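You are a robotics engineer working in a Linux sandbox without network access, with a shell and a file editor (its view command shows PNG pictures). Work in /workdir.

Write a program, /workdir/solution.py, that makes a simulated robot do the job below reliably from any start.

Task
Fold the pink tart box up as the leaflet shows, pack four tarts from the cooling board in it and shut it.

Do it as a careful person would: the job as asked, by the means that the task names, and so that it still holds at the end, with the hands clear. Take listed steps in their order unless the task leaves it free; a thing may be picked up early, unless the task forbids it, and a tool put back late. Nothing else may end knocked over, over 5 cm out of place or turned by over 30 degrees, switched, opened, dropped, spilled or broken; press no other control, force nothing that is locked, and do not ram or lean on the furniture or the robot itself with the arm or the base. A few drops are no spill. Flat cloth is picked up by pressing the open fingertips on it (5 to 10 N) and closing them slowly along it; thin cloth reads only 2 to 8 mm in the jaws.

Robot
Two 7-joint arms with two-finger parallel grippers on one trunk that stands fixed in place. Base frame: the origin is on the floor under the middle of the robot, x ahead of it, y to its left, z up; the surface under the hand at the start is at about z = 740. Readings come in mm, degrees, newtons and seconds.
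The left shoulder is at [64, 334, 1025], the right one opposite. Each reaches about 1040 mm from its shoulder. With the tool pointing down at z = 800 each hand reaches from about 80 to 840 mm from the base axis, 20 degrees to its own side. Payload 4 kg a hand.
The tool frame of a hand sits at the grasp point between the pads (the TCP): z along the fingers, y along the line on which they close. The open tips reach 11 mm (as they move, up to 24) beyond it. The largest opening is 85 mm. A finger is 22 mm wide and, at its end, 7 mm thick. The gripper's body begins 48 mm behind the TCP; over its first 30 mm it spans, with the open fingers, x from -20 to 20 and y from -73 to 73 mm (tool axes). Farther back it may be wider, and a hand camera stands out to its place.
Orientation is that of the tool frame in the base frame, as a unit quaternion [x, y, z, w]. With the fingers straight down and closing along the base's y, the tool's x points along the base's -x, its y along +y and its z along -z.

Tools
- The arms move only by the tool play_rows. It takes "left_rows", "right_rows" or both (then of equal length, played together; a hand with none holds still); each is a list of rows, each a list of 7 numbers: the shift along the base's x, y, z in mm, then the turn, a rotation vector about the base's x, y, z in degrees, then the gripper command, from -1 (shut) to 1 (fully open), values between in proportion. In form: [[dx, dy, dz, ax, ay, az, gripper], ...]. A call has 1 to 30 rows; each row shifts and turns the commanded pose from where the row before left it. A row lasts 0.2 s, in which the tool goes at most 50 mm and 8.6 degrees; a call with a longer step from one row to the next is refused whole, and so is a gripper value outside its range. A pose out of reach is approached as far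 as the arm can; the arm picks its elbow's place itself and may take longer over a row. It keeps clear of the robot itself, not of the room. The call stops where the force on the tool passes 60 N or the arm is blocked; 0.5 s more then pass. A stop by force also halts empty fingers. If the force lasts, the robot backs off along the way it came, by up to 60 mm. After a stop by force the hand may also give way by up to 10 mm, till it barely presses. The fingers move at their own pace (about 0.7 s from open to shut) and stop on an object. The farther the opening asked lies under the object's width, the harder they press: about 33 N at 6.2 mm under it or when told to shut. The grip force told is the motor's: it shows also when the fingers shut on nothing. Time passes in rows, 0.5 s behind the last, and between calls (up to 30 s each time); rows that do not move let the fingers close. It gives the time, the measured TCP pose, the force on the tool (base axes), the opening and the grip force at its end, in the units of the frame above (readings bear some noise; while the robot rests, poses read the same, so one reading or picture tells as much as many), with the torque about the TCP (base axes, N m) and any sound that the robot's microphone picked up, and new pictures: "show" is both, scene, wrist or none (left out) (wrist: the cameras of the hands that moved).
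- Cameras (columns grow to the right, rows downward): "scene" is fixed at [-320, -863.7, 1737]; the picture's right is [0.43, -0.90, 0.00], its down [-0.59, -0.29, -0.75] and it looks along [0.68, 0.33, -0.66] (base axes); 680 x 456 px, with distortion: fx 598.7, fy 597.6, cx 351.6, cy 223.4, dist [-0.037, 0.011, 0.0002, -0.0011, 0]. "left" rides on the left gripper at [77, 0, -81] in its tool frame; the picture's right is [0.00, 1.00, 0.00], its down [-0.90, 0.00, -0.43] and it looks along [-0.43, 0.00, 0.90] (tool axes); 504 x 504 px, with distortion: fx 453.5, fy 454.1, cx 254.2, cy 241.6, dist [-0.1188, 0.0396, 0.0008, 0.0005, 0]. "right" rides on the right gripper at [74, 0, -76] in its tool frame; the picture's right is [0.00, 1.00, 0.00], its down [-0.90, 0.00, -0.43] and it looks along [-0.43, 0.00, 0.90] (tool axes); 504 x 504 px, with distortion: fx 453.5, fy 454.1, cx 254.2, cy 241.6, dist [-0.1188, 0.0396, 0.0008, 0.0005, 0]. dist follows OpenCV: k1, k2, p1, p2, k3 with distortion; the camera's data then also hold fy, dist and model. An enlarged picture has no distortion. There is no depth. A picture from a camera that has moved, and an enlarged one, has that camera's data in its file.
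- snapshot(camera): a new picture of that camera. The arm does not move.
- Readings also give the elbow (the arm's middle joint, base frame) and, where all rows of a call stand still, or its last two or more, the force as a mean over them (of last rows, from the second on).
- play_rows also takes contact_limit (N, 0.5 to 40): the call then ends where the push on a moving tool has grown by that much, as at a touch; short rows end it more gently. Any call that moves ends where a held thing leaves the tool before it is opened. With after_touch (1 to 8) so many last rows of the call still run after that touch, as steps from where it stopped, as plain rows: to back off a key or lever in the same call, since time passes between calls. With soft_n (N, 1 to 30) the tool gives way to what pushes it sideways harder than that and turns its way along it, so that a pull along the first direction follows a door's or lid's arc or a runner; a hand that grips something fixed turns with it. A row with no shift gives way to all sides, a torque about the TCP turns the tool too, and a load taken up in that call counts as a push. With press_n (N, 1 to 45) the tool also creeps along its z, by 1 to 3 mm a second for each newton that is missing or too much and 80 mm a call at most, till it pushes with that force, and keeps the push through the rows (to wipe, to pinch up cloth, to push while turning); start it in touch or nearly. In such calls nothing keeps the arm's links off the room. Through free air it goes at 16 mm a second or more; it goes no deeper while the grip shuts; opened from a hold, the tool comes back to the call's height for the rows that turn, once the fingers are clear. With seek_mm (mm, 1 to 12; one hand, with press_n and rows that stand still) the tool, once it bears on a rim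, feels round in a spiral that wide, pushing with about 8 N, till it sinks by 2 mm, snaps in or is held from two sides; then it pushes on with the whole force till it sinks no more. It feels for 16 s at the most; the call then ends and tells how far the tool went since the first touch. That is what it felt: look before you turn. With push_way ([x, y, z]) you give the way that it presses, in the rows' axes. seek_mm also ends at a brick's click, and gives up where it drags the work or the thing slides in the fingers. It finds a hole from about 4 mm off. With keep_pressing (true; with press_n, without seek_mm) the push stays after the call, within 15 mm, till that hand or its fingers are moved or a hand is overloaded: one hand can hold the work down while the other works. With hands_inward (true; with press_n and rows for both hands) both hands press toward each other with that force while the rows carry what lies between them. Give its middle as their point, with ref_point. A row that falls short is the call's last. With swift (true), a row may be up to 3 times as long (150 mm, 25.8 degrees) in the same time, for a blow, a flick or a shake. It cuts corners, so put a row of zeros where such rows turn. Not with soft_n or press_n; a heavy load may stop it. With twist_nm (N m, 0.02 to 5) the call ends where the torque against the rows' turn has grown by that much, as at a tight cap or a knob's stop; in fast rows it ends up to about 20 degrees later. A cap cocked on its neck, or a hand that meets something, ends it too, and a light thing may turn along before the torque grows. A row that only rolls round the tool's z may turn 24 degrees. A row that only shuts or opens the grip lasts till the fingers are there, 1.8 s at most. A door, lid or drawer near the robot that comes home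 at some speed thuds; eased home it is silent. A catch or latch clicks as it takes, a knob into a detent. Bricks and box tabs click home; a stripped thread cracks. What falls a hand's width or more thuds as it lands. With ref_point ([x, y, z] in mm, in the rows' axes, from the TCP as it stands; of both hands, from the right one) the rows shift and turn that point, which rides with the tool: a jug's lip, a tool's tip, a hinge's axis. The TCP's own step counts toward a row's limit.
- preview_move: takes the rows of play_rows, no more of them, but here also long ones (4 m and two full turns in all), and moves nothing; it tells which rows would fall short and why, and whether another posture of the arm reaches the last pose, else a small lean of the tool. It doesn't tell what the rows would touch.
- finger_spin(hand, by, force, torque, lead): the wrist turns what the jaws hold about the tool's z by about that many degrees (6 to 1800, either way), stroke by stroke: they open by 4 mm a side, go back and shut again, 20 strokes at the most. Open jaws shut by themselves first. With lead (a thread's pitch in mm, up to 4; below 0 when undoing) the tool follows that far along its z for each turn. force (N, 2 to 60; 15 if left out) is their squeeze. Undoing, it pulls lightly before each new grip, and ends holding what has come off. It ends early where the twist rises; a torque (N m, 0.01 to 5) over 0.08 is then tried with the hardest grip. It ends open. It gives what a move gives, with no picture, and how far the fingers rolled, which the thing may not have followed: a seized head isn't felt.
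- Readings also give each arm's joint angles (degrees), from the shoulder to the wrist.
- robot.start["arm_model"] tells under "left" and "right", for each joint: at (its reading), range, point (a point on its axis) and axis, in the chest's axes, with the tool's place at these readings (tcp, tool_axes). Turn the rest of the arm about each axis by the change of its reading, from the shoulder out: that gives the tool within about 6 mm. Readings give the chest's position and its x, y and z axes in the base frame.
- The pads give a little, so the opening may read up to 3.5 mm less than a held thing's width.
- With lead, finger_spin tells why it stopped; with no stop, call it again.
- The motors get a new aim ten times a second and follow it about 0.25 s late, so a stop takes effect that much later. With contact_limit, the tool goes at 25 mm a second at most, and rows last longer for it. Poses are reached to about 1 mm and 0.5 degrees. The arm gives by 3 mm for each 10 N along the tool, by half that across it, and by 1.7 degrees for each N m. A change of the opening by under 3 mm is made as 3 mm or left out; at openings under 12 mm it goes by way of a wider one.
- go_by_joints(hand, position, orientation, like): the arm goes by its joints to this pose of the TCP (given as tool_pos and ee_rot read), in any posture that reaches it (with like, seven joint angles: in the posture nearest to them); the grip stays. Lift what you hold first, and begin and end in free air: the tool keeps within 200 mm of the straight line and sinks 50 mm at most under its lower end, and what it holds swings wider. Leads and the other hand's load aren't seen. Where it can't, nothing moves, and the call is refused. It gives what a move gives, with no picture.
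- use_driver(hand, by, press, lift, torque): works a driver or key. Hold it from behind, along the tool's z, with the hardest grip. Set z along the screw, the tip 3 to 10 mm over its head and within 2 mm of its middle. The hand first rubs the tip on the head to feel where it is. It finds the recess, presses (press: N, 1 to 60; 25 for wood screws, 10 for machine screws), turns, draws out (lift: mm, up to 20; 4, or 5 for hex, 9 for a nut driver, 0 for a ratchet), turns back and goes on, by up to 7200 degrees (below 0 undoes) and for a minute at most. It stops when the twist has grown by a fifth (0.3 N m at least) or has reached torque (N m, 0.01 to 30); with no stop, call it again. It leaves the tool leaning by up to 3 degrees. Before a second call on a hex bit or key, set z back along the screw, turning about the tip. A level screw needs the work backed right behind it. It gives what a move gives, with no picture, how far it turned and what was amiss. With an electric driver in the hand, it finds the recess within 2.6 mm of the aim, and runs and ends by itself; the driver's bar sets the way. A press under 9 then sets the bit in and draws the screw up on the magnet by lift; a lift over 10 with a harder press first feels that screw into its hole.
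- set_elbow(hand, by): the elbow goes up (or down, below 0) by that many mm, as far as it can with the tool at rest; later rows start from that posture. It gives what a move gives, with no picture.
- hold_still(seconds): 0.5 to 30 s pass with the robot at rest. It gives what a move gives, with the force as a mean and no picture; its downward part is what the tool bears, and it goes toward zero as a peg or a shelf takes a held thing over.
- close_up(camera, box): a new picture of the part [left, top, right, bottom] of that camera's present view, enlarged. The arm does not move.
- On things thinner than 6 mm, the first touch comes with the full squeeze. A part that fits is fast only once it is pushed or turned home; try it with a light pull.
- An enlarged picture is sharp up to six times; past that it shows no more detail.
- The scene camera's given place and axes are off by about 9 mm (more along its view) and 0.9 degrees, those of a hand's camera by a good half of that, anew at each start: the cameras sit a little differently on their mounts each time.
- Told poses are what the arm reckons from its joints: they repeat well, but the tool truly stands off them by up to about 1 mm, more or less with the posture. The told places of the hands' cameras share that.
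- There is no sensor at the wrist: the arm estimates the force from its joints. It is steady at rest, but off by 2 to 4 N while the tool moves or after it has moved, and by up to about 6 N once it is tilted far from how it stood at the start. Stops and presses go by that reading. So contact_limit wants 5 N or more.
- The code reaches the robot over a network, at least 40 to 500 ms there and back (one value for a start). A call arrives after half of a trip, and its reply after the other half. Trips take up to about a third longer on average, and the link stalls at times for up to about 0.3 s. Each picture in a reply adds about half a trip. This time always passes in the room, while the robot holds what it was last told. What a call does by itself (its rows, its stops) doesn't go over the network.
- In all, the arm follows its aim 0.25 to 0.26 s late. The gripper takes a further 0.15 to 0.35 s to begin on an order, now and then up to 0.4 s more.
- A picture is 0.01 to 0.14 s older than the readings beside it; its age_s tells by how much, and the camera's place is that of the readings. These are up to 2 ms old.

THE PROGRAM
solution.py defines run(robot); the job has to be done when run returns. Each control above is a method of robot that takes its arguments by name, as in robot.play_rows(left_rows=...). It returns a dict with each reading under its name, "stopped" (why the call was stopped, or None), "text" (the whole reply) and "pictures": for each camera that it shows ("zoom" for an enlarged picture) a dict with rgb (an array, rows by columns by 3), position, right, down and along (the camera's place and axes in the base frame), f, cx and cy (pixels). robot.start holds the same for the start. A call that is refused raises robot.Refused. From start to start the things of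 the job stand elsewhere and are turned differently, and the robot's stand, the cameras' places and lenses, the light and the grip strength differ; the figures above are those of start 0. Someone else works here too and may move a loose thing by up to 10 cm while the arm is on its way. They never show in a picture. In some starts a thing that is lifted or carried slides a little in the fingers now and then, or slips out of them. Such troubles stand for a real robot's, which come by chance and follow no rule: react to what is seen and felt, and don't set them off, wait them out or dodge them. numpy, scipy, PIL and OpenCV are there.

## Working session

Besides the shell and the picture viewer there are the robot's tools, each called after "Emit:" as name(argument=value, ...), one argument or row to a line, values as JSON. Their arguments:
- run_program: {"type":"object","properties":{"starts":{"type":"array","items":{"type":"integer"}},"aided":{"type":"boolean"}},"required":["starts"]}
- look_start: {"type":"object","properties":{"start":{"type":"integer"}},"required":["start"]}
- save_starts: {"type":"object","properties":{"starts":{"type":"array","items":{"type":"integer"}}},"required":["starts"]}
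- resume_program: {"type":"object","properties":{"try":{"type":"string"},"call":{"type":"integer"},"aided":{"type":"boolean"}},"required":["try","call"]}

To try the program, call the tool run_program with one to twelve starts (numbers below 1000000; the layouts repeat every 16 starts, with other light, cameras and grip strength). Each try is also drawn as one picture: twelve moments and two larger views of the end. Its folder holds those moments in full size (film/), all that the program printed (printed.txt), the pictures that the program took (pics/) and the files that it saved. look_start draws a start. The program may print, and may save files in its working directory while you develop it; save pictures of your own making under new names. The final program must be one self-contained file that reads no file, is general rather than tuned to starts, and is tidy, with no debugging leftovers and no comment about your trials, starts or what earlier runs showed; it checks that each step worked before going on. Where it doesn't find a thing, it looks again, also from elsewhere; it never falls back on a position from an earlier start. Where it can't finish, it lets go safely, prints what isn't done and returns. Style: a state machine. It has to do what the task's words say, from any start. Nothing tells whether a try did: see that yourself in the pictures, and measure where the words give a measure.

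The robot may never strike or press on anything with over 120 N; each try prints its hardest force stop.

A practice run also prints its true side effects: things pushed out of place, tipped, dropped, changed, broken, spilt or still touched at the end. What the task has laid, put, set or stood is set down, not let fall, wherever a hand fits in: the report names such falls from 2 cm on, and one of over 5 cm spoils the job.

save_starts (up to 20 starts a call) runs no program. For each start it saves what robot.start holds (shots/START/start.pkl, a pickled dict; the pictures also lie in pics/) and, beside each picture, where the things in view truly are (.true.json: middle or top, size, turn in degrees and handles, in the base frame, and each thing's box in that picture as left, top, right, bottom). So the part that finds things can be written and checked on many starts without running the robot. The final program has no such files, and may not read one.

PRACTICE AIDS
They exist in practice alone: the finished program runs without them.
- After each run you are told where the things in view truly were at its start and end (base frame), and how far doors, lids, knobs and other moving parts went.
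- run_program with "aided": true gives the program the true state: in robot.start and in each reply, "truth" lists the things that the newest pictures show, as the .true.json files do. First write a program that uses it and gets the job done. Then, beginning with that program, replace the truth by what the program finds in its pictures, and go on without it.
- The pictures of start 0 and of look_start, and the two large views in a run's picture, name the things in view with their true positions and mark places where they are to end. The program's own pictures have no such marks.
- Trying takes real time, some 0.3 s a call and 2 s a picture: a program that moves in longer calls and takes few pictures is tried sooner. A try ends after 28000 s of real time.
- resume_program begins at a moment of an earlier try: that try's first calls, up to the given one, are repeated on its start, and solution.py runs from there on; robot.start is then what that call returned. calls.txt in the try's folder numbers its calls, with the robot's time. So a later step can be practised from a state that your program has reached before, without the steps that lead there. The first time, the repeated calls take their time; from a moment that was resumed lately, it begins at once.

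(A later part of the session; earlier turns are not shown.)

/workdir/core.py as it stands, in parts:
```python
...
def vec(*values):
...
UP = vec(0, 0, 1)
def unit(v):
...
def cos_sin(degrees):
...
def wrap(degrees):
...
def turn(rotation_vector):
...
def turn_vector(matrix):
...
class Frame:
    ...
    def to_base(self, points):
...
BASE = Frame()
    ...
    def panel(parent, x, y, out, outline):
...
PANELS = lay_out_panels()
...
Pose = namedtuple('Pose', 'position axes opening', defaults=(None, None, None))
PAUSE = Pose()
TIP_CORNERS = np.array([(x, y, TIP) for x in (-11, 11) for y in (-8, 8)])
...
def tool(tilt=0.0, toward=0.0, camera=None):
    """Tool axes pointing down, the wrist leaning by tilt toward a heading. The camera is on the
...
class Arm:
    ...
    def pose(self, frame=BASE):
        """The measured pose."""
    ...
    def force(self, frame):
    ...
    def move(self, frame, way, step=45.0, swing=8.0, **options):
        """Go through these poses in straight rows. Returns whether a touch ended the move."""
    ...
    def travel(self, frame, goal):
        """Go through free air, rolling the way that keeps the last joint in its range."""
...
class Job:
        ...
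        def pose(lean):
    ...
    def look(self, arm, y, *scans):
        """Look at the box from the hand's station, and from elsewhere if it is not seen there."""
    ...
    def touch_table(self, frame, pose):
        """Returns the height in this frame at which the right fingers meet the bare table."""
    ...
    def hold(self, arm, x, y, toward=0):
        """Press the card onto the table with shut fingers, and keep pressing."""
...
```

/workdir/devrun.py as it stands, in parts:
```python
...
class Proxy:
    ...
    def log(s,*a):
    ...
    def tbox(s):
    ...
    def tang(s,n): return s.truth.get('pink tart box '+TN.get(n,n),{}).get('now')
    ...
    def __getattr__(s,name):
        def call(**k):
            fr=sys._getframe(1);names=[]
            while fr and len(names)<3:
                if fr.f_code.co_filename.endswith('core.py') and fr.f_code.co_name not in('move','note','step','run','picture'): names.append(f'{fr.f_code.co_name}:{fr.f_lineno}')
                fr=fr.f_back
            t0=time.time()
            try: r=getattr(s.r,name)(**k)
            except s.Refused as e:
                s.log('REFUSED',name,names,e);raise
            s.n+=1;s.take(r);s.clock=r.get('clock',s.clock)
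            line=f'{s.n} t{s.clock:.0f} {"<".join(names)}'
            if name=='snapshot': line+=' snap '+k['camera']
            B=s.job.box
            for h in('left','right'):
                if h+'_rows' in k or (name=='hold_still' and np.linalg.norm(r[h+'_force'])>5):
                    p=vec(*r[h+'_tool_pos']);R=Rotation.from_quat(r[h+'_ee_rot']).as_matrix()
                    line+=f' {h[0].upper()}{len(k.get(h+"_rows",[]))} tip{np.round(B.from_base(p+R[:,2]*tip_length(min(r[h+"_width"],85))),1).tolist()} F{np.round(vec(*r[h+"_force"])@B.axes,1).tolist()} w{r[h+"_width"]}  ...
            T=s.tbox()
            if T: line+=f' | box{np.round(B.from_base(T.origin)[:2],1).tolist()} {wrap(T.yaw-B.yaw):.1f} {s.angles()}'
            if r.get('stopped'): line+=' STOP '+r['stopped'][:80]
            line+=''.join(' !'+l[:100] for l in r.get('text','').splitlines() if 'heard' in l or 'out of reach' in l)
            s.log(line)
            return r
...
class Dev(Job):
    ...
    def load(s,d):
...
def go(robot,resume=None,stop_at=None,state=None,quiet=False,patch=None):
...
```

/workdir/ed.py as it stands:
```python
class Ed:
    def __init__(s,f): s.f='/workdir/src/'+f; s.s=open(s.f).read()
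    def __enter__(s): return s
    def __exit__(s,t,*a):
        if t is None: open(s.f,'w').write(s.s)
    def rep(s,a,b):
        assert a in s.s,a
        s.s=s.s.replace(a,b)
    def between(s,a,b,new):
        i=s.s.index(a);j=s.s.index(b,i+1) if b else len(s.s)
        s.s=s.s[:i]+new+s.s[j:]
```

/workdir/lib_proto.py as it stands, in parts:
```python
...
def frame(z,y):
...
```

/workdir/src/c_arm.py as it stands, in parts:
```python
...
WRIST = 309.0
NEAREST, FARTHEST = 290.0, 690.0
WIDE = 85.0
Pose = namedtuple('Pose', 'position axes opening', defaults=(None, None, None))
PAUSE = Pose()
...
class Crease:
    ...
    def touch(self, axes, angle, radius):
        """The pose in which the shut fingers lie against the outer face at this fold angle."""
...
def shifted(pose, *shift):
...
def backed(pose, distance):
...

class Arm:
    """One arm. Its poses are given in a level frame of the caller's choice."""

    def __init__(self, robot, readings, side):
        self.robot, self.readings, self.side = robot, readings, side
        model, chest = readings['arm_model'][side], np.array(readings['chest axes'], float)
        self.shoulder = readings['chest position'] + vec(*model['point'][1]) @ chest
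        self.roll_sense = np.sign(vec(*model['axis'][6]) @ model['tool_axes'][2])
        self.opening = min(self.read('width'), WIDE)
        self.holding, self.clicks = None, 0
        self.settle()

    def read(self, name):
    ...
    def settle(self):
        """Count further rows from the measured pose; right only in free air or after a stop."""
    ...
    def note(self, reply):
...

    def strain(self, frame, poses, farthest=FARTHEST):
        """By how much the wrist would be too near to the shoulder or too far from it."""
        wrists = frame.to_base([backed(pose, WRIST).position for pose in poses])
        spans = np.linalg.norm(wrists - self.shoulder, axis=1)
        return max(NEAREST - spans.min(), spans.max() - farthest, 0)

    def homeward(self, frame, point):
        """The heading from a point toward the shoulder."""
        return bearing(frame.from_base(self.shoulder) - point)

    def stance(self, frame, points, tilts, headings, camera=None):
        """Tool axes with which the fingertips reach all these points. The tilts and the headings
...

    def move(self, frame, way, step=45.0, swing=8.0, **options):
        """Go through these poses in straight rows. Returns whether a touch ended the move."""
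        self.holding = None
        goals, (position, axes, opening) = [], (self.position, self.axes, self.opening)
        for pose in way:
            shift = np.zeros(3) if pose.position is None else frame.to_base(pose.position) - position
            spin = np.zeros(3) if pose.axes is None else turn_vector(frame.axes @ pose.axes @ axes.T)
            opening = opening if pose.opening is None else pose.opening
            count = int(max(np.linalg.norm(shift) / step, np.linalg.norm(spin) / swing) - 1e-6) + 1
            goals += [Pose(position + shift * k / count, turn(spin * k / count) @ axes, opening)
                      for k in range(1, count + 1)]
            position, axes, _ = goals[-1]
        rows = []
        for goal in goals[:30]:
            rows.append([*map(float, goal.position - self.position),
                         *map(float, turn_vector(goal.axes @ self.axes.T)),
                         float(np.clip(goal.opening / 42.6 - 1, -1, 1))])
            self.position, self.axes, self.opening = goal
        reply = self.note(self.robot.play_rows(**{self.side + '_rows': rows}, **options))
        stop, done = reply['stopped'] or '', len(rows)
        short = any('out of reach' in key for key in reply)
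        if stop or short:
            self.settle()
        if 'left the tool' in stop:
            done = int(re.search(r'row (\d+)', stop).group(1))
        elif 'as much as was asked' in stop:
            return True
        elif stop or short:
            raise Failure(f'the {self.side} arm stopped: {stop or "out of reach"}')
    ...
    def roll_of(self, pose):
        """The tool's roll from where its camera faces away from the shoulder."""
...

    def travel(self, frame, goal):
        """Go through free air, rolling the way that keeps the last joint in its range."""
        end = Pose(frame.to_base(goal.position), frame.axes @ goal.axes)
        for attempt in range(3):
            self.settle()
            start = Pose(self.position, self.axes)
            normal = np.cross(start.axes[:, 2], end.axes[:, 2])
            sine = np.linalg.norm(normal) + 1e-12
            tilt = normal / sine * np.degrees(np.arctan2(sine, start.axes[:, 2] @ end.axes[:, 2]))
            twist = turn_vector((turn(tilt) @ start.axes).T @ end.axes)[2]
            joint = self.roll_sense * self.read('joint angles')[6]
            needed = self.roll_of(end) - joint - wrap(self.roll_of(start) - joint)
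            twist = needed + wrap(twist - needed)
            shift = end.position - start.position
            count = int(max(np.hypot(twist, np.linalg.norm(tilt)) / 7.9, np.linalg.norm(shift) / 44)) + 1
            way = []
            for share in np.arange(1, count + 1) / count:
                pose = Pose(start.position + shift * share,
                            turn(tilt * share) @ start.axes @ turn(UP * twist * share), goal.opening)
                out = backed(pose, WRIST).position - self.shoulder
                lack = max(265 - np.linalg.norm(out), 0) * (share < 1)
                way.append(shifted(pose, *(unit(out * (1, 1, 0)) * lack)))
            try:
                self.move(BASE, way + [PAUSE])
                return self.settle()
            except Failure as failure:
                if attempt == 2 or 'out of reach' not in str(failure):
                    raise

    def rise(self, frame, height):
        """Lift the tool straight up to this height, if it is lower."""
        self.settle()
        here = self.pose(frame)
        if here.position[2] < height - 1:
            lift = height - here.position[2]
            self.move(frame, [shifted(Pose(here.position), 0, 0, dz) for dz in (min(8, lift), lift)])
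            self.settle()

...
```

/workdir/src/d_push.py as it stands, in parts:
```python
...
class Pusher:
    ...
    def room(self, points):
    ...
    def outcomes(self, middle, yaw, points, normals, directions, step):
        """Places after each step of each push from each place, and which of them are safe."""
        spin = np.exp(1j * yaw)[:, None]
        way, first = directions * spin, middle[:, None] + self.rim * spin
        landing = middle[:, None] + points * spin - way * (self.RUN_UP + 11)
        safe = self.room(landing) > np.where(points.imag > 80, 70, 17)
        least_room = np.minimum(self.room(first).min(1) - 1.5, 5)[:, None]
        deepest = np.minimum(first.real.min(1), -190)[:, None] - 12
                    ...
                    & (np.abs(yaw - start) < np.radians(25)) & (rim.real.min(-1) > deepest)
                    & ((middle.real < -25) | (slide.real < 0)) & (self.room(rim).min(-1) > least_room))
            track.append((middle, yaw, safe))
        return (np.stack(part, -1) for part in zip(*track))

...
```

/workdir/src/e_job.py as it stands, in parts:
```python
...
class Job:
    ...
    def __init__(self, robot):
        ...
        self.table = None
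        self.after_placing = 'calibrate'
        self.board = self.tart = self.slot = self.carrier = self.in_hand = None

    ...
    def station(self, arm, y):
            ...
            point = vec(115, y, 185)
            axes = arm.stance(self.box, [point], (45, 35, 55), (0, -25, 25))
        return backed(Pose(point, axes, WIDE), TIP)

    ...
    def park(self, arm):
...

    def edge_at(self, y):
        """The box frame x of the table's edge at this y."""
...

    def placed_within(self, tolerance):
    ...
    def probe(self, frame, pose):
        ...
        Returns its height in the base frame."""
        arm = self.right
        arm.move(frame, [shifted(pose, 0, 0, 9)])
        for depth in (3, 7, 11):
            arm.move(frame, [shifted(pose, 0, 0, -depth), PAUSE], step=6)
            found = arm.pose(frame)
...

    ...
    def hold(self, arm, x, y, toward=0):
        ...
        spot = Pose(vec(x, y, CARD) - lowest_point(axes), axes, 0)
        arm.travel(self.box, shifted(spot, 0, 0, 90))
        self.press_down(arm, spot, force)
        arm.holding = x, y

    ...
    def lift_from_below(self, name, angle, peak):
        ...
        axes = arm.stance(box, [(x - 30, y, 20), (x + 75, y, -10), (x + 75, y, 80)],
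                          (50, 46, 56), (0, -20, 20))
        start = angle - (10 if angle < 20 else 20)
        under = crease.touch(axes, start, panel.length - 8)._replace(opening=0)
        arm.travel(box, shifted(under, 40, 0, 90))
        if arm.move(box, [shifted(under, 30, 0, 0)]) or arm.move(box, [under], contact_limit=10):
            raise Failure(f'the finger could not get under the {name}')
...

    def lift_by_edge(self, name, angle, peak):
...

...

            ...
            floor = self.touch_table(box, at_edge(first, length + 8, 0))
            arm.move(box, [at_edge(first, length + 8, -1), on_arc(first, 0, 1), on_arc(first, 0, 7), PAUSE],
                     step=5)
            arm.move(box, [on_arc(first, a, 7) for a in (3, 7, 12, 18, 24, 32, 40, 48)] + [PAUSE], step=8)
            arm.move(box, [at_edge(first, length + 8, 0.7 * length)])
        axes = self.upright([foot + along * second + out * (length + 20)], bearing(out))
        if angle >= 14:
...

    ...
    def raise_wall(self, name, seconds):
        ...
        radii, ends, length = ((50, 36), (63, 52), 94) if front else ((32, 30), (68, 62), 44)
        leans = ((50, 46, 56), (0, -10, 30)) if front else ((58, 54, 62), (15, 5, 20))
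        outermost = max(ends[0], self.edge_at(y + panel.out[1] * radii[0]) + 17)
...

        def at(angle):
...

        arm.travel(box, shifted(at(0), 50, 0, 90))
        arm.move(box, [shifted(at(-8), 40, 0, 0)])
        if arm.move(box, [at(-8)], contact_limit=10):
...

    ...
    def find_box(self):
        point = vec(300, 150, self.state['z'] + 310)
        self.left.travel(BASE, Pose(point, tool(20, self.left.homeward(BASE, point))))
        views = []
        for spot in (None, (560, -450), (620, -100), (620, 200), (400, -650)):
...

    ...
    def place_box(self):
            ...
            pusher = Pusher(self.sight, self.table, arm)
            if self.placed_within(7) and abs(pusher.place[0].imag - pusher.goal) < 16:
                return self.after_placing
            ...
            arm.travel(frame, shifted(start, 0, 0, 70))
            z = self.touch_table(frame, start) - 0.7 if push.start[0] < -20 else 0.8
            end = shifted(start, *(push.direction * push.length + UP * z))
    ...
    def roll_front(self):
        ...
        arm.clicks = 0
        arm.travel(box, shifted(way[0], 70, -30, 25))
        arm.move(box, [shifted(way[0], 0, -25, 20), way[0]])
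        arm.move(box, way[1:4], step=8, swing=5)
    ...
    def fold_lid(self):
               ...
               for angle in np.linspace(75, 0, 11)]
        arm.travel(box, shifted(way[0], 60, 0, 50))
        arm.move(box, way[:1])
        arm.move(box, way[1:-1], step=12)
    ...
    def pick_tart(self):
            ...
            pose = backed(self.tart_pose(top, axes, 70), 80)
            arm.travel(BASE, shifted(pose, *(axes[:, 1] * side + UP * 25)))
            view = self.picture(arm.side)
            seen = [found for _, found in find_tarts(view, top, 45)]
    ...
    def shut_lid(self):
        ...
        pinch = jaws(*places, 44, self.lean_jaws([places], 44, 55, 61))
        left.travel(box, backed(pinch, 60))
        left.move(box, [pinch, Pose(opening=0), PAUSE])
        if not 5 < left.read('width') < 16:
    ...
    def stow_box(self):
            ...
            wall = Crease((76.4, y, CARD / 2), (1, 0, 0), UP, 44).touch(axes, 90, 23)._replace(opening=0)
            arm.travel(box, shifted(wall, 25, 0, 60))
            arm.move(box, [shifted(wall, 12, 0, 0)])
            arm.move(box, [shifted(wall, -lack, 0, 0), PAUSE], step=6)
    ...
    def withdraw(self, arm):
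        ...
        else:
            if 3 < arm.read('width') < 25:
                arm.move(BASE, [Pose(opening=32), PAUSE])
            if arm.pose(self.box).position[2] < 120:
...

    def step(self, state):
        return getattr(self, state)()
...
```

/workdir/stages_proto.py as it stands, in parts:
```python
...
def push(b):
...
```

```bash
cd /workdir && cat > solution.py <<'E'
import sys;sys.path.insert(0,'/workdir')
from devrun import *
def run(robot):
    d=pickle.load(open('/workdir/runs/049_start0/state_0414.pkl','rb'))
    p=Proxy(robot,414,d['readings']);j=Dev(p);j.load(d);p.job=j;j.quiet=True
    j.hold(j.left,5,45,toward=15);j.look(j.right,0)
    arm=j.right;out=vec(-1,0,0);along=vec(0,1,0);length=43.6;foot=vec(-76.4,0,0)
    first=True
    for tilt,sq,sink,y,top in [(0,7,1,40,10),(0,7,3,40,10),(0,10,1,40,10),(0,10,3,40,10),(3,7,1,40,10),(3,7,3,40,10),(8,7,3,40,10),(8,10,3,40,10),(0,7,1,0,10),(0,7,1,-40,10),(0,5,3,40,10),(0,7,1,40,10)]:
        T=p.tbox();j.state['x'],j.state['y'],j.state['yaw']=T.origin[0],T.origin[1],T.yaw
        box=j.box;axes=tool(tilt,0,180);floor=0
        def at_edge(place, reach, z):
            corners = TIP_CORNERS @ axes.T
            position = foot + along * (place - corners.mean(0) @ along)
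            return Pose(position + out * (reach - (corners @ out).min())+ UP * (z + floor - corners[:, 2].min()), axes, 0)
        def on_arc(place, degrees, squeeze, sink=0):
            c, s = cos_sin(degrees)
            return at_edge(place, length * c - squeeze, length * s - 1 - degrees / 15 - sink)
        arm.travel(box, at_edge(y, length + 8, 175 if first else 30));first=False
        floor=j.touch_table(box, at_edge(y, length + 8, 0))
        arm.move(box, [at_edge(y, length + 8, -sink), on_arc(y, 0, 1,sink-1), on_arc(y, 0, sq,sink-1), PAUSE],step=5)
        def s():
            q=arm.pose(box);c=q.position+TIP_CORNERS@q.axes.T
            return f'x{c[:,0].max():.1f} z{c[:,2].min()-floor:.1f} tilt{np.degrees(np.arcsin(-q.axes[0,2])):.1f} F{np.round(arm.force(box),1).tolist()} LS{p.tang("left side")}'
        a=s()
        arm.move(box, [on_arc(y, a, sq) for a in (3, 7, top)], step=8)
        print((tilt,sq,sink,y),f'floor{floor:.1f}',a,'->',s())
        arm.move(box,[at_edge(y, length + 8, 10),at_edge(y, length + 8, 25)])
E
```

```text
(no output)
```

Emit:
resume_program(
  try="049_start0",
  call=414,
  aided=true,
)

```text
start 0: the program ran to its end; ended at 796 s after 82 calls; force stops 3, the hardest at 65 N; side effects: tart box is still touched; picture: runs/051_start0/film.png
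truly, at the start (base frame, mm): pink tart box middle [563.0, -427.0, 741.0], turned 131.0 degrees; tart middle [901.0, -257.0, 759.0], turned 77.0 degrees; pink tart box inside top [562.0, -428.0, 743.0], turned 131.0 degrees; tart middle [795.0, -129.0, 759.0], turned 151.0 degrees; tart middle [848.0, -193.0, 759.0], turned 114.0 degrees; tart middle [955.0, -320.0, 759.0], turned 40.0 degrees; pink tart box right back ear middle [421.0, -420.0, 741.0], turned to 0.0 degrees (shut 90.0, open 0.0); pink tart box right side middle [499.0, -353.0, 741.0], turned to 0.0 degrees (shut 90.0, open 0.0); pink tart box back wall middle [485.0, -494.0, 741.0], turned to -0.0 degrees (shut 90.0, open 0.0); pink tart box right lid wing middle [351.0, -494.0, 741.0], turned to 0.0 degrees (shut 90.0, open 0.0); pink tart box lid middle [411.0, -559.0, 741.0], turned to 0.0 degrees (shut 90.0, open 0.0); pink tart box right front ear middle [578.0, -284.0, 741.0], turned to -0.0 degrees (shut 90.0, open 0.0); pink tart box left back ear middle [550.0, -568.0, 741.0], turned to 0.0 degrees (shut 90.0, open 0.0); pink tart box front wall middle [641.0, -359.0, 741.0], turned to -0.0 degrees (shut 90.0, open 0.0); pink tart box left side middle [627.0, -501.0, 741.0], turned to 0.0 degrees (shut 90.0, open 0.0); pink tart box wall top middle [660.0, -343.0, 741.0], turned to 0.0 degrees (shut 90.0, open 0.0)
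truly, at the end (base frame, mm): pink tart box middle [482.0, -360.0, 741.0], turned 136.0 degrees; tart middle [901.0, -257.0, 759.0], turned 77.0 degrees; pink tart box inside top [481.0, -361.0, 743.0], turned 136.0 degrees; tart middle [795.0, -129.0, 759.0], turned 151.0 degrees; tart middle [848.0, -193.0, 759.0], turned 114.0 degrees; pink tart box back wall middle [411.0, -434.0, 741.0], turned to 0.3 degrees (shut 90.0, open 0.0); pink tart box left side middle [553.0, -428.0, 742.0], turned to 0.2 degrees (shut 90.0, open 0.0); pink tart box right side middle [426.0, -307.0, 763.0], turned to 89.2 degrees (shut 90.0, open 0.0); pink tart box left back ear middle [482.0, -502.0, 742.0], turned to 0.1 degrees (shut 90.0, open 0.0); pink tart box right back ear middle [349.0, -371.0, 763.0], turned to -26.9 degrees (shut 90.0, open 0.0); pink tart box front wall middle [553.0, -285.0, 742.0], turned to 0.0 degrees (shut 90.0, open 0.0); pink tart box lid middle [343.0, -505.0, 742.0], turned to -0.3 degrees (shut 90.0, open 0.0); pink tart box left front ear middle [626.0, -351.0, 742.0], turned to 0.0 degrees (shut 90.0, open 0.0); pink tart box right front ear middle [488.0, -224.0, 763.0], turned to -26.9 degrees (shut 90.0, open 0.0); pink tart box right lid wing middle [277.0, -446.0, 742.0], turned to -0.0 degrees (shut 90.0, open 0.0); pink tart box left lid wing middle [405.0, -568.0, 742.0], turned to -0.0 degrees (shut 90.0, open 0.0)
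truly, parts that move: pink tart box right back ear turns from 90 (shut) to 0 (open) degrees: 0 at the start, -55.2 to 0 on the way, -26.9 at the end; pink tart box right side turns from 90 (shut) to 0 (open) degrees: 0 at the start, -0.2 to 153.6 on the way, 89.2 at the end; pink tart box back wall turns from 90 (shut) to 0 (open) degrees: -0 at the start, -0 to 0.3 on the way, 0.3 at the end; pink tart box right lid wing turns from 90 (shut) to 0 (open) degrees: 0 at the start, 0 to 0 on the way, -0 at the end; pink tart box lid turns from 90 (shut) to 0 (open) degrees: 0 at the start, -0.3 to 0 on the way, -0.3 at the end; pink tart box right front ear turns from 90 (shut) to 0 (open) degrees: -0 at the start, -55.2 to -0 on the way, -26.9 at the end; pink tart box left back ear turns from 90 (shut) to 0 (open) degrees: 0 at the start, 0 to 0.1 on the way, 0.1 at the end; pink tart box front wall turns from 90 (shut) to 0 (open) degrees: -0 at the start, -0 to -0 on the way, 0 at the end
(0, 7, 1, 40) floor-0.2 x-119.0 z0.2 tilt0.7 F[-10.2, 1.2, 2.1] LS0.1 -> x-118.7 z6.0 tilt0.7 F[-10.0, -0.0, -1.2] LS8.0
(0, 7, 3, 40) floor0.0 x-119.1 z-0.1 tilt0.7 F[-7.0, 0.2, 5.7] LS0.3 -> x-118.5 z6.0 tilt0.8 F[-9.1, -1.0, -0.4] LS8.4
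(0, 10, 1, 40) floor-0.1 x-119.2 z0.2 tilt1.4 F[-11.6, 2.3, 0.7] LS0.6 -> x-118.6 z6.6 tilt1.4 F[-10.7, 0.9, -1.9] LS9.0
(0, 10, 3, 40) floor0.2 x-119.8 z-0.1 tilt1.2 F[-12.2, 1.4, 3.7] LS0.2 -> x-119.0 z7.3 tilt1.2 F[-13.2, 0.7, -1.7] LS10.5
(3, 7, 1, 40) floor-0.1 x-119.8 z0.8 tilt3.8 F[-8.3, -0.2, 1.4] LS1.3 -> x-119.4 z6.2 tilt4.0 F[-9.0, 0.7, -0.7] LS8.4
(3, 7, 3, 40) floor-0.0 x-120.0 z0.1 tilt3.9 F[-8.5, 1.4, 5.2] LS0.6 -> x-119.5 z6.0 tilt3.9 F[-9.6, 0.5, -1.3] LS8.7
(8, 7, 3, 40) floor0.0 x-120.4 z-0.1 tilt8.7 F[-7.7, 1.2, 5.6] LS0.2 -> x-119.5 z6.7 tilt8.7 F[-9.7, 1.2, -2.3] LS9.1
(8, 10, 3, 40) floor-0.1 x-120.3 z0.0 tilt9.7 F[-13.1, 1.5, 3.2] LS0.5 -> x-119.5 z7.6 tilt9.8 F[-13.3, 1.2, 0.2] LS10.6
(0, 7, 1, 0) floor0.2 x-119.8 z0.2 tilt0.9 F[-10.1, -1.7, -0.1] LS1.2 -> x-119.0 z6.0 tilt0.9 F[-10.1, 1.1, -3.6] LS8.7
(0, 7, 1, -40) floor0.1 x-119.2 z-0.1 tilt0.6 F[-9.8, -0.0, 0.4] LS0.1 -> x-118.2 z5.9 tilt0.6 F[-8.9, -1.0, -0.6] LS8.2
(0, 5, 3, 40) floor-0.1 x-119.6 z0.3 tilt0.7 F[-3.4, 2.3, 5.2] LS0.5 -> x-118.8 z5.5 tilt0.9 F[-5.4, 1.2, -2.0] LS7.5
(0, 7, 1, 40) floor0.0 x-119.5 z0.3 tilt0.8 F[-9.1, -0.5, 0.6] LS1.5 -> x-118.9 z6.2 tilt0.8 F[-9.1, -1.4, -1.7] LS9.2
```

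```bash
cd /workdir && cat > solution.py <<'E'
import sys;sys.path.insert(0,'/workdir')
from devrun import *
def run(robot):
    d=pickle.load(open('/workdir/runs/049_start0/state_0414.pkl','rb'))
    p=Proxy(robot,414,d['readings']);j=Dev(p);j.load(d);p.job=j;j.quiet=True
    j.hold(j.left,5,45,toward=15);j.look(j.right,0)
    arm=j.right;out=vec(-1,0,0);along=vec(0,1,0);length=PANELS['left side'].length;foot=vec(-76.4,0,0)
    first=True
    for tilt,sq,sink,y,way in [(0,7,1,40,(3,7,12)),(0,7,1,40,(3,7,12,18)),(0,7,1,40,(3,7,12,18,24)),(0,7,1,40,(3,7,12,18,24,32,40,48))]:
        box=j.box;axes=tool(tilt,0,180);floor=0
        def at_edge(place, reach, z):
            corners = TIP_CORNERS @ axes.T
            position = foot + along * (place - corners.mean(0) @ along)
            return Pose(position + out * (reach - (corners @ out).min())+ UP * (z + floor - corners[:, 2].min()), axes, 0)
        def on_arc(place, degrees, squeeze, sink=0):
            c, s = cos_sin(degrees)
            return at_edge(place, length * c - squeeze, length * s - 1 - degrees / 15 - sink)
        arm.travel(box, at_edge(y, length + 8, 175 if first else 30));first=False
        floor=j.touch_table(box, at_edge(y, length + 8, 0))
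        arm.move(box, [at_edge(y, length + 8, -sink), on_arc(y, 0, 1,sink-1), on_arc(y, 0, sq,sink-1), PAUSE],step=5)
        def s():
            q=arm.pose(box);c=q.position+TIP_CORNERS@q.axes.T
            return f'x{c[:,0].max():.1f} z{c[:,2].min()-floor:.1f} tilt{np.degrees(np.arcsin(-q.axes[0,2])):.1f} F{np.round(arm.force(box),1).tolist()} LS{p.tang("left side")}'
        a=s()
        arm.move(box, [on_arc(y, a, sq) for a in way], step=8)
        print(way[-1],f'floor{floor:.1f}',a,'->',s())
        arm.move(box,[at_edge(y, length + 8, 20),at_edge(y, length + 8, 25)])
E
```

```text
(no output)
```

Emit:
resume_program(
  try="049_start0",
  call=414,
  aided=true,
)

```text
start 0: the program ran to its end; ended at 743 s after 34 calls; force stops 0; side effects: tart box is still touched; picture: runs/052_start0/film.png
truly, at the start (base frame, mm): pink tart box middle [563.0, -427.0, 741.0], turned 131.0 degrees; tart middle [901.0, -257.0, 759.0], turned 77.0 degrees; pink tart box inside top [562.0, -428.0, 743.0], turned 131.0 degrees; tart middle [795.0, -129.0, 759.0], turned 151.0 degrees; tart middle [848.0, -193.0, 759.0], turned 114.0 degrees; tart middle [955.0, -320.0, 759.0], turned 40.0 degrees; pink tart box right back ear middle [421.0, -420.0, 741.0], turned to 0.0 degrees (shut 90.0, open 0.0); pink tart box right side middle [499.0, -353.0, 741.0], turned to 0.0 degrees (shut 90.0, open 0.0); pink tart box back wall middle [485.0, -494.0, 741.0], turned to -0.0 degrees (shut 90.0, open 0.0); pink tart box right lid wing middle [351.0, -494.0, 741.0], turned to 0.0 degrees (shut 90.0, open 0.0); pink tart box lid middle [411.0, -559.0, 741.0], turned to 0.0 degrees (shut 90.0, open 0.0); pink tart box right front ear middle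 [578.0, -284.0, 741.0], turned to -0.0 degrees (shut 90.0, open 0.0); pink tart box left back ear middle [550.0, -568.0, 741.0], turned to 0.0 degrees (shut 90.0, open 0.0); pink tart box front wall middle [641.0, -359.0, 741.0], turned to -0.0 degrees (shut 90.0, open 0.0); pink tart box left side middle [627.0, -501.0, 741.0], turned to 0.0 degrees (shut 90.0, open 0.0); pink tart box wall top middle [660.0, -343.0, 741.0], turned to 0.0 degrees (shut 90.0, open 0.0)
truly, at the end (base frame, mm): pink tart box middle [481.0, -359.0, 741.0], turned 136.0 degrees; tart middle [901.0, -257.0, 759.0], turned 77.0 degrees; pink tart box inside top [480.0, -360.0, 743.0], turned 136.0 degrees; tart middle [795.0, -129.0, 759.0], turned 151.0 degrees; tart middle [848.0, -193.0, 759.0], turned 114.0 degrees; pink tart box back wall middle [410.0, -433.0, 741.0], turned to 0.3 degrees (shut 90.0, open 0.0); pink tart box left side middle [552.0, -427.0, 742.0], turned to 0.1 degrees (shut 90.0, open 0.0); pink tart box right side middle [426.0, -305.0, 763.0], turned to 89.2 degrees (shut 90.0, open 0.0); pink tart box left back ear middle [481.0, -500.0, 742.0], turned to 0.1 degrees (shut 90.0, open 0.0); pink tart box right back ear middle [349.0, -370.0, 763.0], turned to -26.9 degrees (shut 90.0, open 0.0); pink tart box front wall middle [553.0, -284.0, 742.0], turned to 0.0 degrees (shut 90.0, open 0.0); pink tart box lid middle [342.0, -504.0, 742.0], turned to -0.2 degrees (shut 90.0, open 0.0); pink tart box left front ear middle [625.0, -350.0, 742.0], turned to 0.0 degrees (shut 90.0, open 0.0); pink tart box right front ear middle [488.0, -223.0, 763.0], turned to -26.9 degrees (shut 90.0, open 0.0); pink tart box right lid wing middle [276.0, -445.0, 741.0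], turned to -0.0 degrees (shut 90.0, open 0.0); pink tart box left lid wing middle [404.0, -567.0, 742.0], turned to -0.0 degrees (shut 90.0, open 0.0)
truly, parts that move: pink tart box right back ear turns from 90 (shut) to 0 (open) degrees: 0 at the start, -27 to 0 on the way, -26.9 at the end; pink tart box right side turns from 90 (shut) to 0 (open) degrees: 0 at the start, 0 to 89.3 on the way, 89.2 at the end; pink tart box back wall turns from 90 (shut) to 0 (open) degrees: -0 at the start, -0 to 0.3 on the way, 0.3 at the end; pink tart box right lid wing turns from 90 (shut) to 0 (open) degrees: 0 at the start, 0 to 0 on the way, -0 at the end; pink tart box lid turns from 90 (shut) to 0 (open) degrees: 0 at the start, -0.2 to 0 on the way, -0.2 at the end; pink tart box right front ear turns from 90 (shut) to 0 (open) degrees: -0 at the start, -26.9 to -0 on the way, -26.9 at the end; pink tart box left back ear turns from 90 (shut) to 0 (open) degrees: 0 at the start, 0 to 0.1 on the way, 0.1 at the end; pink tart box front wall turns from 90 (shut) to 0 (open) degrees: -0 at the start, -0 to -0 on the way, 0 at the end
12 floor0.0 x-119.6 z0.1 tilt0.8 F[-10.4, 1.3, 0.0] LS0.1 -> x-118.9 z7.2 tilt0.8 F[-10.2, 0.3, -0.8] LS9.7
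18 floor-0.1 x-119.7 z0.3 tilt0.8 F[-8.3, -0.0, 0.7] LS0.1 -> x-110.3 z10.7 tilt-0.1 F[1.3, -0.2, 1.0] LS0.0
24 floor0.1 x-119.7 z0.7 tilt0.9 F[-8.4, 0.1, 0.9] LS1.1 -> x-108.3 z15.6 tilt-0.0 F[0.3, 2.7, 0.3] LS0.0
48 floor0.1 x-119.8 z0.6 tilt0.9 F[-9.4, 1.5, -0.1] LS1.1 -> x-98.9 z28.7 tilt-0.0 F[-0.5, 1.0, 1.5] LS0.1
```

```bash
cd /workdir
python - <<'E'
from ed import Ed
with Ed('c_arm.py') as e:
    e.rep("NEAREST, FARTHEST = 290.0, 690.0\n","NEAREST, FARTHEST = 290.0, 690.0\nCOLUMN = 165.0\n")
    e.rep("""        self.shoulder = readings['chest position'] + vec(*model['point'][1]) @ chest
""","""        self.shoulder = readings['chest position'] + vec(*model['point'][1]) @ chest
        self.other_shoulder = readings['chest position'] + (model['point'][1] * vec(1, -1, 1)) @ chest
""")
    e.between("    def strain(self","    def homeward",'''    def strain(self, frame, poses, farthest=FARTHEST):
        """By how much the wrist would be too near to the shoulder, too far from it or too near to
        the other arm's column."""
        wrists = frame.to_base([backed(pose, WRIST).position for pose in poses])
        spans = np.linalg.norm(wrists - self.shoulder, axis=1)
        gaps = np.linalg.norm((wrists - self.other_shoulder)[:, :2], axis=1)
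        return max(NEAREST - spans.min(), spans.max() - farthest, COLUMN - gaps.min(), 0)

''')
    e.rep('''    def move(self, frame, way''','''    def rows_to(self, goals):
        """The rows that lead from the commanded pose through these base frame poses."""
        starts = [Pose(self.position, self.axes), *goals]
        rows = [[*(goal.position - start.position), *turn_vector(goal.axes @ start.axes.T),
                 np.clip(goal.opening / 42.6 - 1, -1, 1)] for start, goal in zip(starts, goals)]
        return {self.side + '_rows': np.array(rows).tolist()}

    def move(self, frame, way''')
    e.between("        rows = []\n","        short = any",'''        rows, done = self.rows_to(goals[:30]), min(len(goals), 30)
        reply = self.note(self.robot.play_rows(**rows, **options))
        self.position, self.axes, self.opening = goals[done - 1]
        stop = reply['stopped'] or ''
''')
    e.between("    def travel(self","    def rise(",'''    def route(self, frame, goal):
        """Base frame poses from here to the goal that roll the way which keeps the last joint in
        its range, and that pass round the shoulder."""
        self.settle()
        start, end = Pose(self.position, self.axes), in_base(frame, goal)
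        normal = np.cross(start.axes[:, 2], end.axes[:, 2])
        sine = np.linalg.norm(normal) + 1e-12
        tilt = normal / sine * np.degrees(np.arctan2(sine, start.axes[:, 2] @ end.axes[:, 2]))
        twist = turn_vector((turn(tilt) @ start.axes).T @ end.axes)[2]
        joint = self.roll_sense * self.read('joint angles')[6]
        needed = self.roll_of(end) - joint - wrap(self.roll_of(start) - joint)
        twist = needed + wrap(twist - needed)
        shift = end.position - start.position
        count = int(max(np.hypot(twist, np.linalg.norm(tilt)) / 7.9, np.linalg.norm(shift) / 44)) + 1
        way = []
        for share in np.arange(1, count + 1) / count:
            pose = Pose(start.position + shift * share,
                        turn(tilt * share) @ start.axes @ turn(UP * twist * share), goal.opening)
            out = backed(pose, WRIST).position - self.shoulder
            lack = max(265 - np.linalg.norm(out), 0) * (share < 1)
            way.append(shifted(pose, *(unit(out * (1, 1, 0)) * lack)))
        return way

    def travel(self, frame, goal):
        """Go through free air."""
        for attempt in range(3):
            try:
                self.move(BASE, self.route(frame, goal) + [PAUSE])
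                return self.settle()
            except Failure as failure:
                if attempt == 2 or 'out of reach' not in str(failure):
                    raise

    def reaches(self, frame, way):
        """Whether the arm could travel to the first pose and go on through the others."""
        goals = self.route(frame, way[0])[::-2][::-1] + [in_base(frame, pose) for pose in way[1:]]
        rows = self.rows_to([goal._replace(opening=self.opening) for goal in goals[:30]])
        return 'fall short' not in self.robot.preview_move(**rows)['text']

    def turn_wrist_over(self):
        """Change to the other set of wrist angles that gives the same pose."""
        *upper, swivel, bend, roll = self.read('joint angles')
        self.note(self.robot.go_by_joints(
            hand=self.side, position=self.read('tool_pos'), orientation=self.read('ee_rot'),
            like=[*upper, wrap(swivel + 180), -bend, wrap(roll + 180)]))
        self.settle()

''')
    e.rep('''class Arm:''','''def in_base(frame, pose):
    return pose._replace(position=frame.to_base(pose.position), axes=frame.axes @ pose.axes)


class Arm:''')
with Ed('d_push.py') as e:
    e.rep("""                    & ((middle.real < -25) | (slide.real < 0)) & (self.room(rim).min(-1) > least_room))
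""","""                    & ((middle.real < -25) | (slide.real < 0)) & (self.room(rim).min(-1) > least_room)
                    & ((landing.real < -20) | ((middle + lever).real > 18)))
""")
with Ed('e_job.py') as e:
    e.rep('''    def edge_at(self, y):''','''    def approach(self, arm, frame, way):
        """Travel to the first of these poses, in a posture from which the others are in reach."""
        if not arm.reaches(frame, way):
            self.park(arm)
            if not arm.reaches(frame, way):
                arm.turn_wrist_over()
        arm.travel(frame, way[0])

    def stand_aside(self):
        """Take the left hand away from the table."""
        arm, point = self.left, vec(300, 150, self.state['z'] + 310)
        if np.linalg.norm(arm.pose().position - point) > 20:
            aside = Pose(point, tool(20, arm.homeward(BASE, point)))
            if self.table is None:
                arm.travel(BASE, aside)
            else:
                self.approach(arm, BASE, [aside])

    def edge_at(self, y):''')
    e.rep("""        point = vec(300, 150, self.state['z'] + 310)
        self.left.travel(BASE, Pose(point, tool(20, self.left.homeward(BASE, point))))
        views = []""","""        self.stand_aside()
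        views = []""")
    e.rep("""        arm = self.right
        for _ in range(16):
""","""        arm = self.right
        self.stand_aside()
        for count in range(16):
""")
    e.rep("if self.placed_within(7) and abs(pusher.place[0].imag - pusher.goal) < 16:","if self.placed_within(6 + count / 3) and abs(pusher.place[0].imag - pusher.goal) < 14 + 2 * count:")
    e.rep("if push.start[0] < -20 else 0.8","if push.start[0] < 0 else -7")
    e.rep("""        arm.travel(self.box, shifted(spot, 0, 0, 90))
        self.press_down""","""        self.approach(arm, self.box, [shifted(spot, 0, 0, 90), spot])
        self.press_down""")
    e.rep("""(50, 46, 56), (0, -20, 20))
        start = angle""","""(50, 46, 56), (0, -35, 25))
        start = angle""")
    e.rep("""        arm.travel(box, shifted(under, 40, 0, 90))
""","""        self.approach(arm, box, [shifted(under, 40, 0, 90), shifted(under, 30, 0, 0), under,
                                 crease.touch(axes, peak, panel.length - 7)])
""")
    e.rep("""            arm.move(box, [at_edge(first, length + 8, -1), on_arc(first, 0, 1), on_arc(first, 0, 7), PAUSE],
                     step=5)
            arm.move(box, [on_arc(first, a, 7) for a in (3, 7, 12, 18, 24, 32, 40, 48)] + [PAUSE], step=8)
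            arm.move(box, [at_edge(first, length + 8, 0.7 * length)])
""","""            most = min(11 + 2 * self.rubs[name], 15)
            self.rubs[name] += 1
            arm.move(box, [at_edge(first, length + 8, -2), on_arc(first, 0, 1, 1),
                           on_arc(first, 0, most, 1), PAUSE], step=5)
            way = [on_arc(first, a, np.interp(a, (18, 40), (most, 7))) for a in (3, 7, 12, 18, 24, 32, 40, 48)]
            arm.move(box, way + [PAUSE], step=8)
            slipped = (arm.pose(box).position - way[-1].position) @ out < 2
            arm.move(box, [at_edge(first, length + 8, 0.7 * length)])
            if slipped:
                return arm.rise(box, 190)
""")
    e.rep("""        self.after_placing = 'calibrate'
""","""        self.after_placing, self.rubs = 'calibrate', Counter()
""")
    e.rep("((58, 54, 62), (15, 5, 20))","((58, 54, 62), (15, -10, 20))")
    e.rep("""        arm.travel(box, shifted(at(0), 50, 0, 90))
""","""        self.approach(arm, box, [shifted(at(0), 50, 0, 90), shifted(at(-8), 40, 0, 0), at(-8), at(90)])
""")
    e.rep("""        arm.travel(box, shifted(way[0], 70, -30, 25))
""","""        self.approach(arm, box, [shifted(way[0], 70, -30, 25), *way])
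""")
    e.rep("""        arm.travel(box, shifted(way[0], 60, 0, 50))
""","""        self.approach(arm, box, [shifted(way[0], 60, 0, 50), *way[::5]])
""")
    e.rep("""            arm.travel(BASE, shifted(pose, *(axes[:, 1] * side + UP * 25)))
""","""            self.approach(arm, BASE, [shifted(pose, *(axes[:, 1] * side + UP * 25)), backed(pose, -80)])
""")
    e.rep("""        left.travel(box, backed(pinch, 60))
""","""        self.approach(left, box, [backed(pinch, 60), pinch])
""")
    e.rep("""            arm.travel(box, shifted(wall, 25, 0, 60))
""","""            self.approach(arm, box, [shifted(wall, 25, 0, 60), wall, shifted(wall, -lack, 0, 0)])
""")
    e.rep("axes = arm.stance(self.box, [point], (45, 35, 55), (0, -25, 25))","axes = arm.stance(self.box, [point], (45, 35, 55), (0, -35, 25))")
    e.between("        else:\n            if 3 < arm.read('width') < 25","    def step(self",'''        elif not arm.holding:
            if 3 < arm.read('width') < 25:
                arm.move(BASE, [Pose(opening=32), PAUSE])
            if arm.pose(self.box).position[2] < 120:
                arm.move(BASE, [backed(Pose(arm.position, arm.axes), 60)], step=15)
        arm.rise(self.box, 200)

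    def recover(self):
        """Take both hands out of the work, the holding one last, and then park them."""
        arms = sorted((self.left, self.right), key=lambda arm: arm.holding is not None)
        actions = [(self.withdraw, arm) for arm in arms]
        if self.table is not None:
            actions += [(self.park, self.right), (self.park, self.left)]
        for action, arm in actions:
            try:
                action(arm)
            except (Failure, self.robot.Refused) as failure:
                print(f'While letting go: {failure}')

''')
s=open('devrun.py').read()
s=s.replace("""            for h in('left','right'):
                if h+'_rows' in k or""","""            if name=='preview_move':
                if 'fall short' in r['text']: s.log(line,'PREVIEW',r['text'][:230].replace('\\n',' '))
                return r
            for h in('left','right'):
                if h+'_rows' in k or k.get('hand')==h or""")
s=s.replace("""j7={r[h+"_joint angles"][6]:.0f}'""","""j7={"/".join("%.0f"%a for a in r[h+"_joint angles"])},el{r[h+"_elbow"][2]-740:.0f}'""")
s=s.replace("l[:100] for","l[:220] for")
open('devrun.py','w').write(s)
s=open('lg.py').read()
s=s.replace("r' j7=-?\\d+'","r' j7=\\S+'").replace("l[:190]","l[:300 if '!' in l or 'PREV' in l else 190]")
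open('lg.py','w').write(s)
E
cat > solution.py <<'E'
import sys;sys.path.insert(0,'/workdir')
from devrun import go
def run(robot): go(robot,quiet=True)
E
cp solution.py drv.py; python -c "import devrun"
```

```text
(no output)
```

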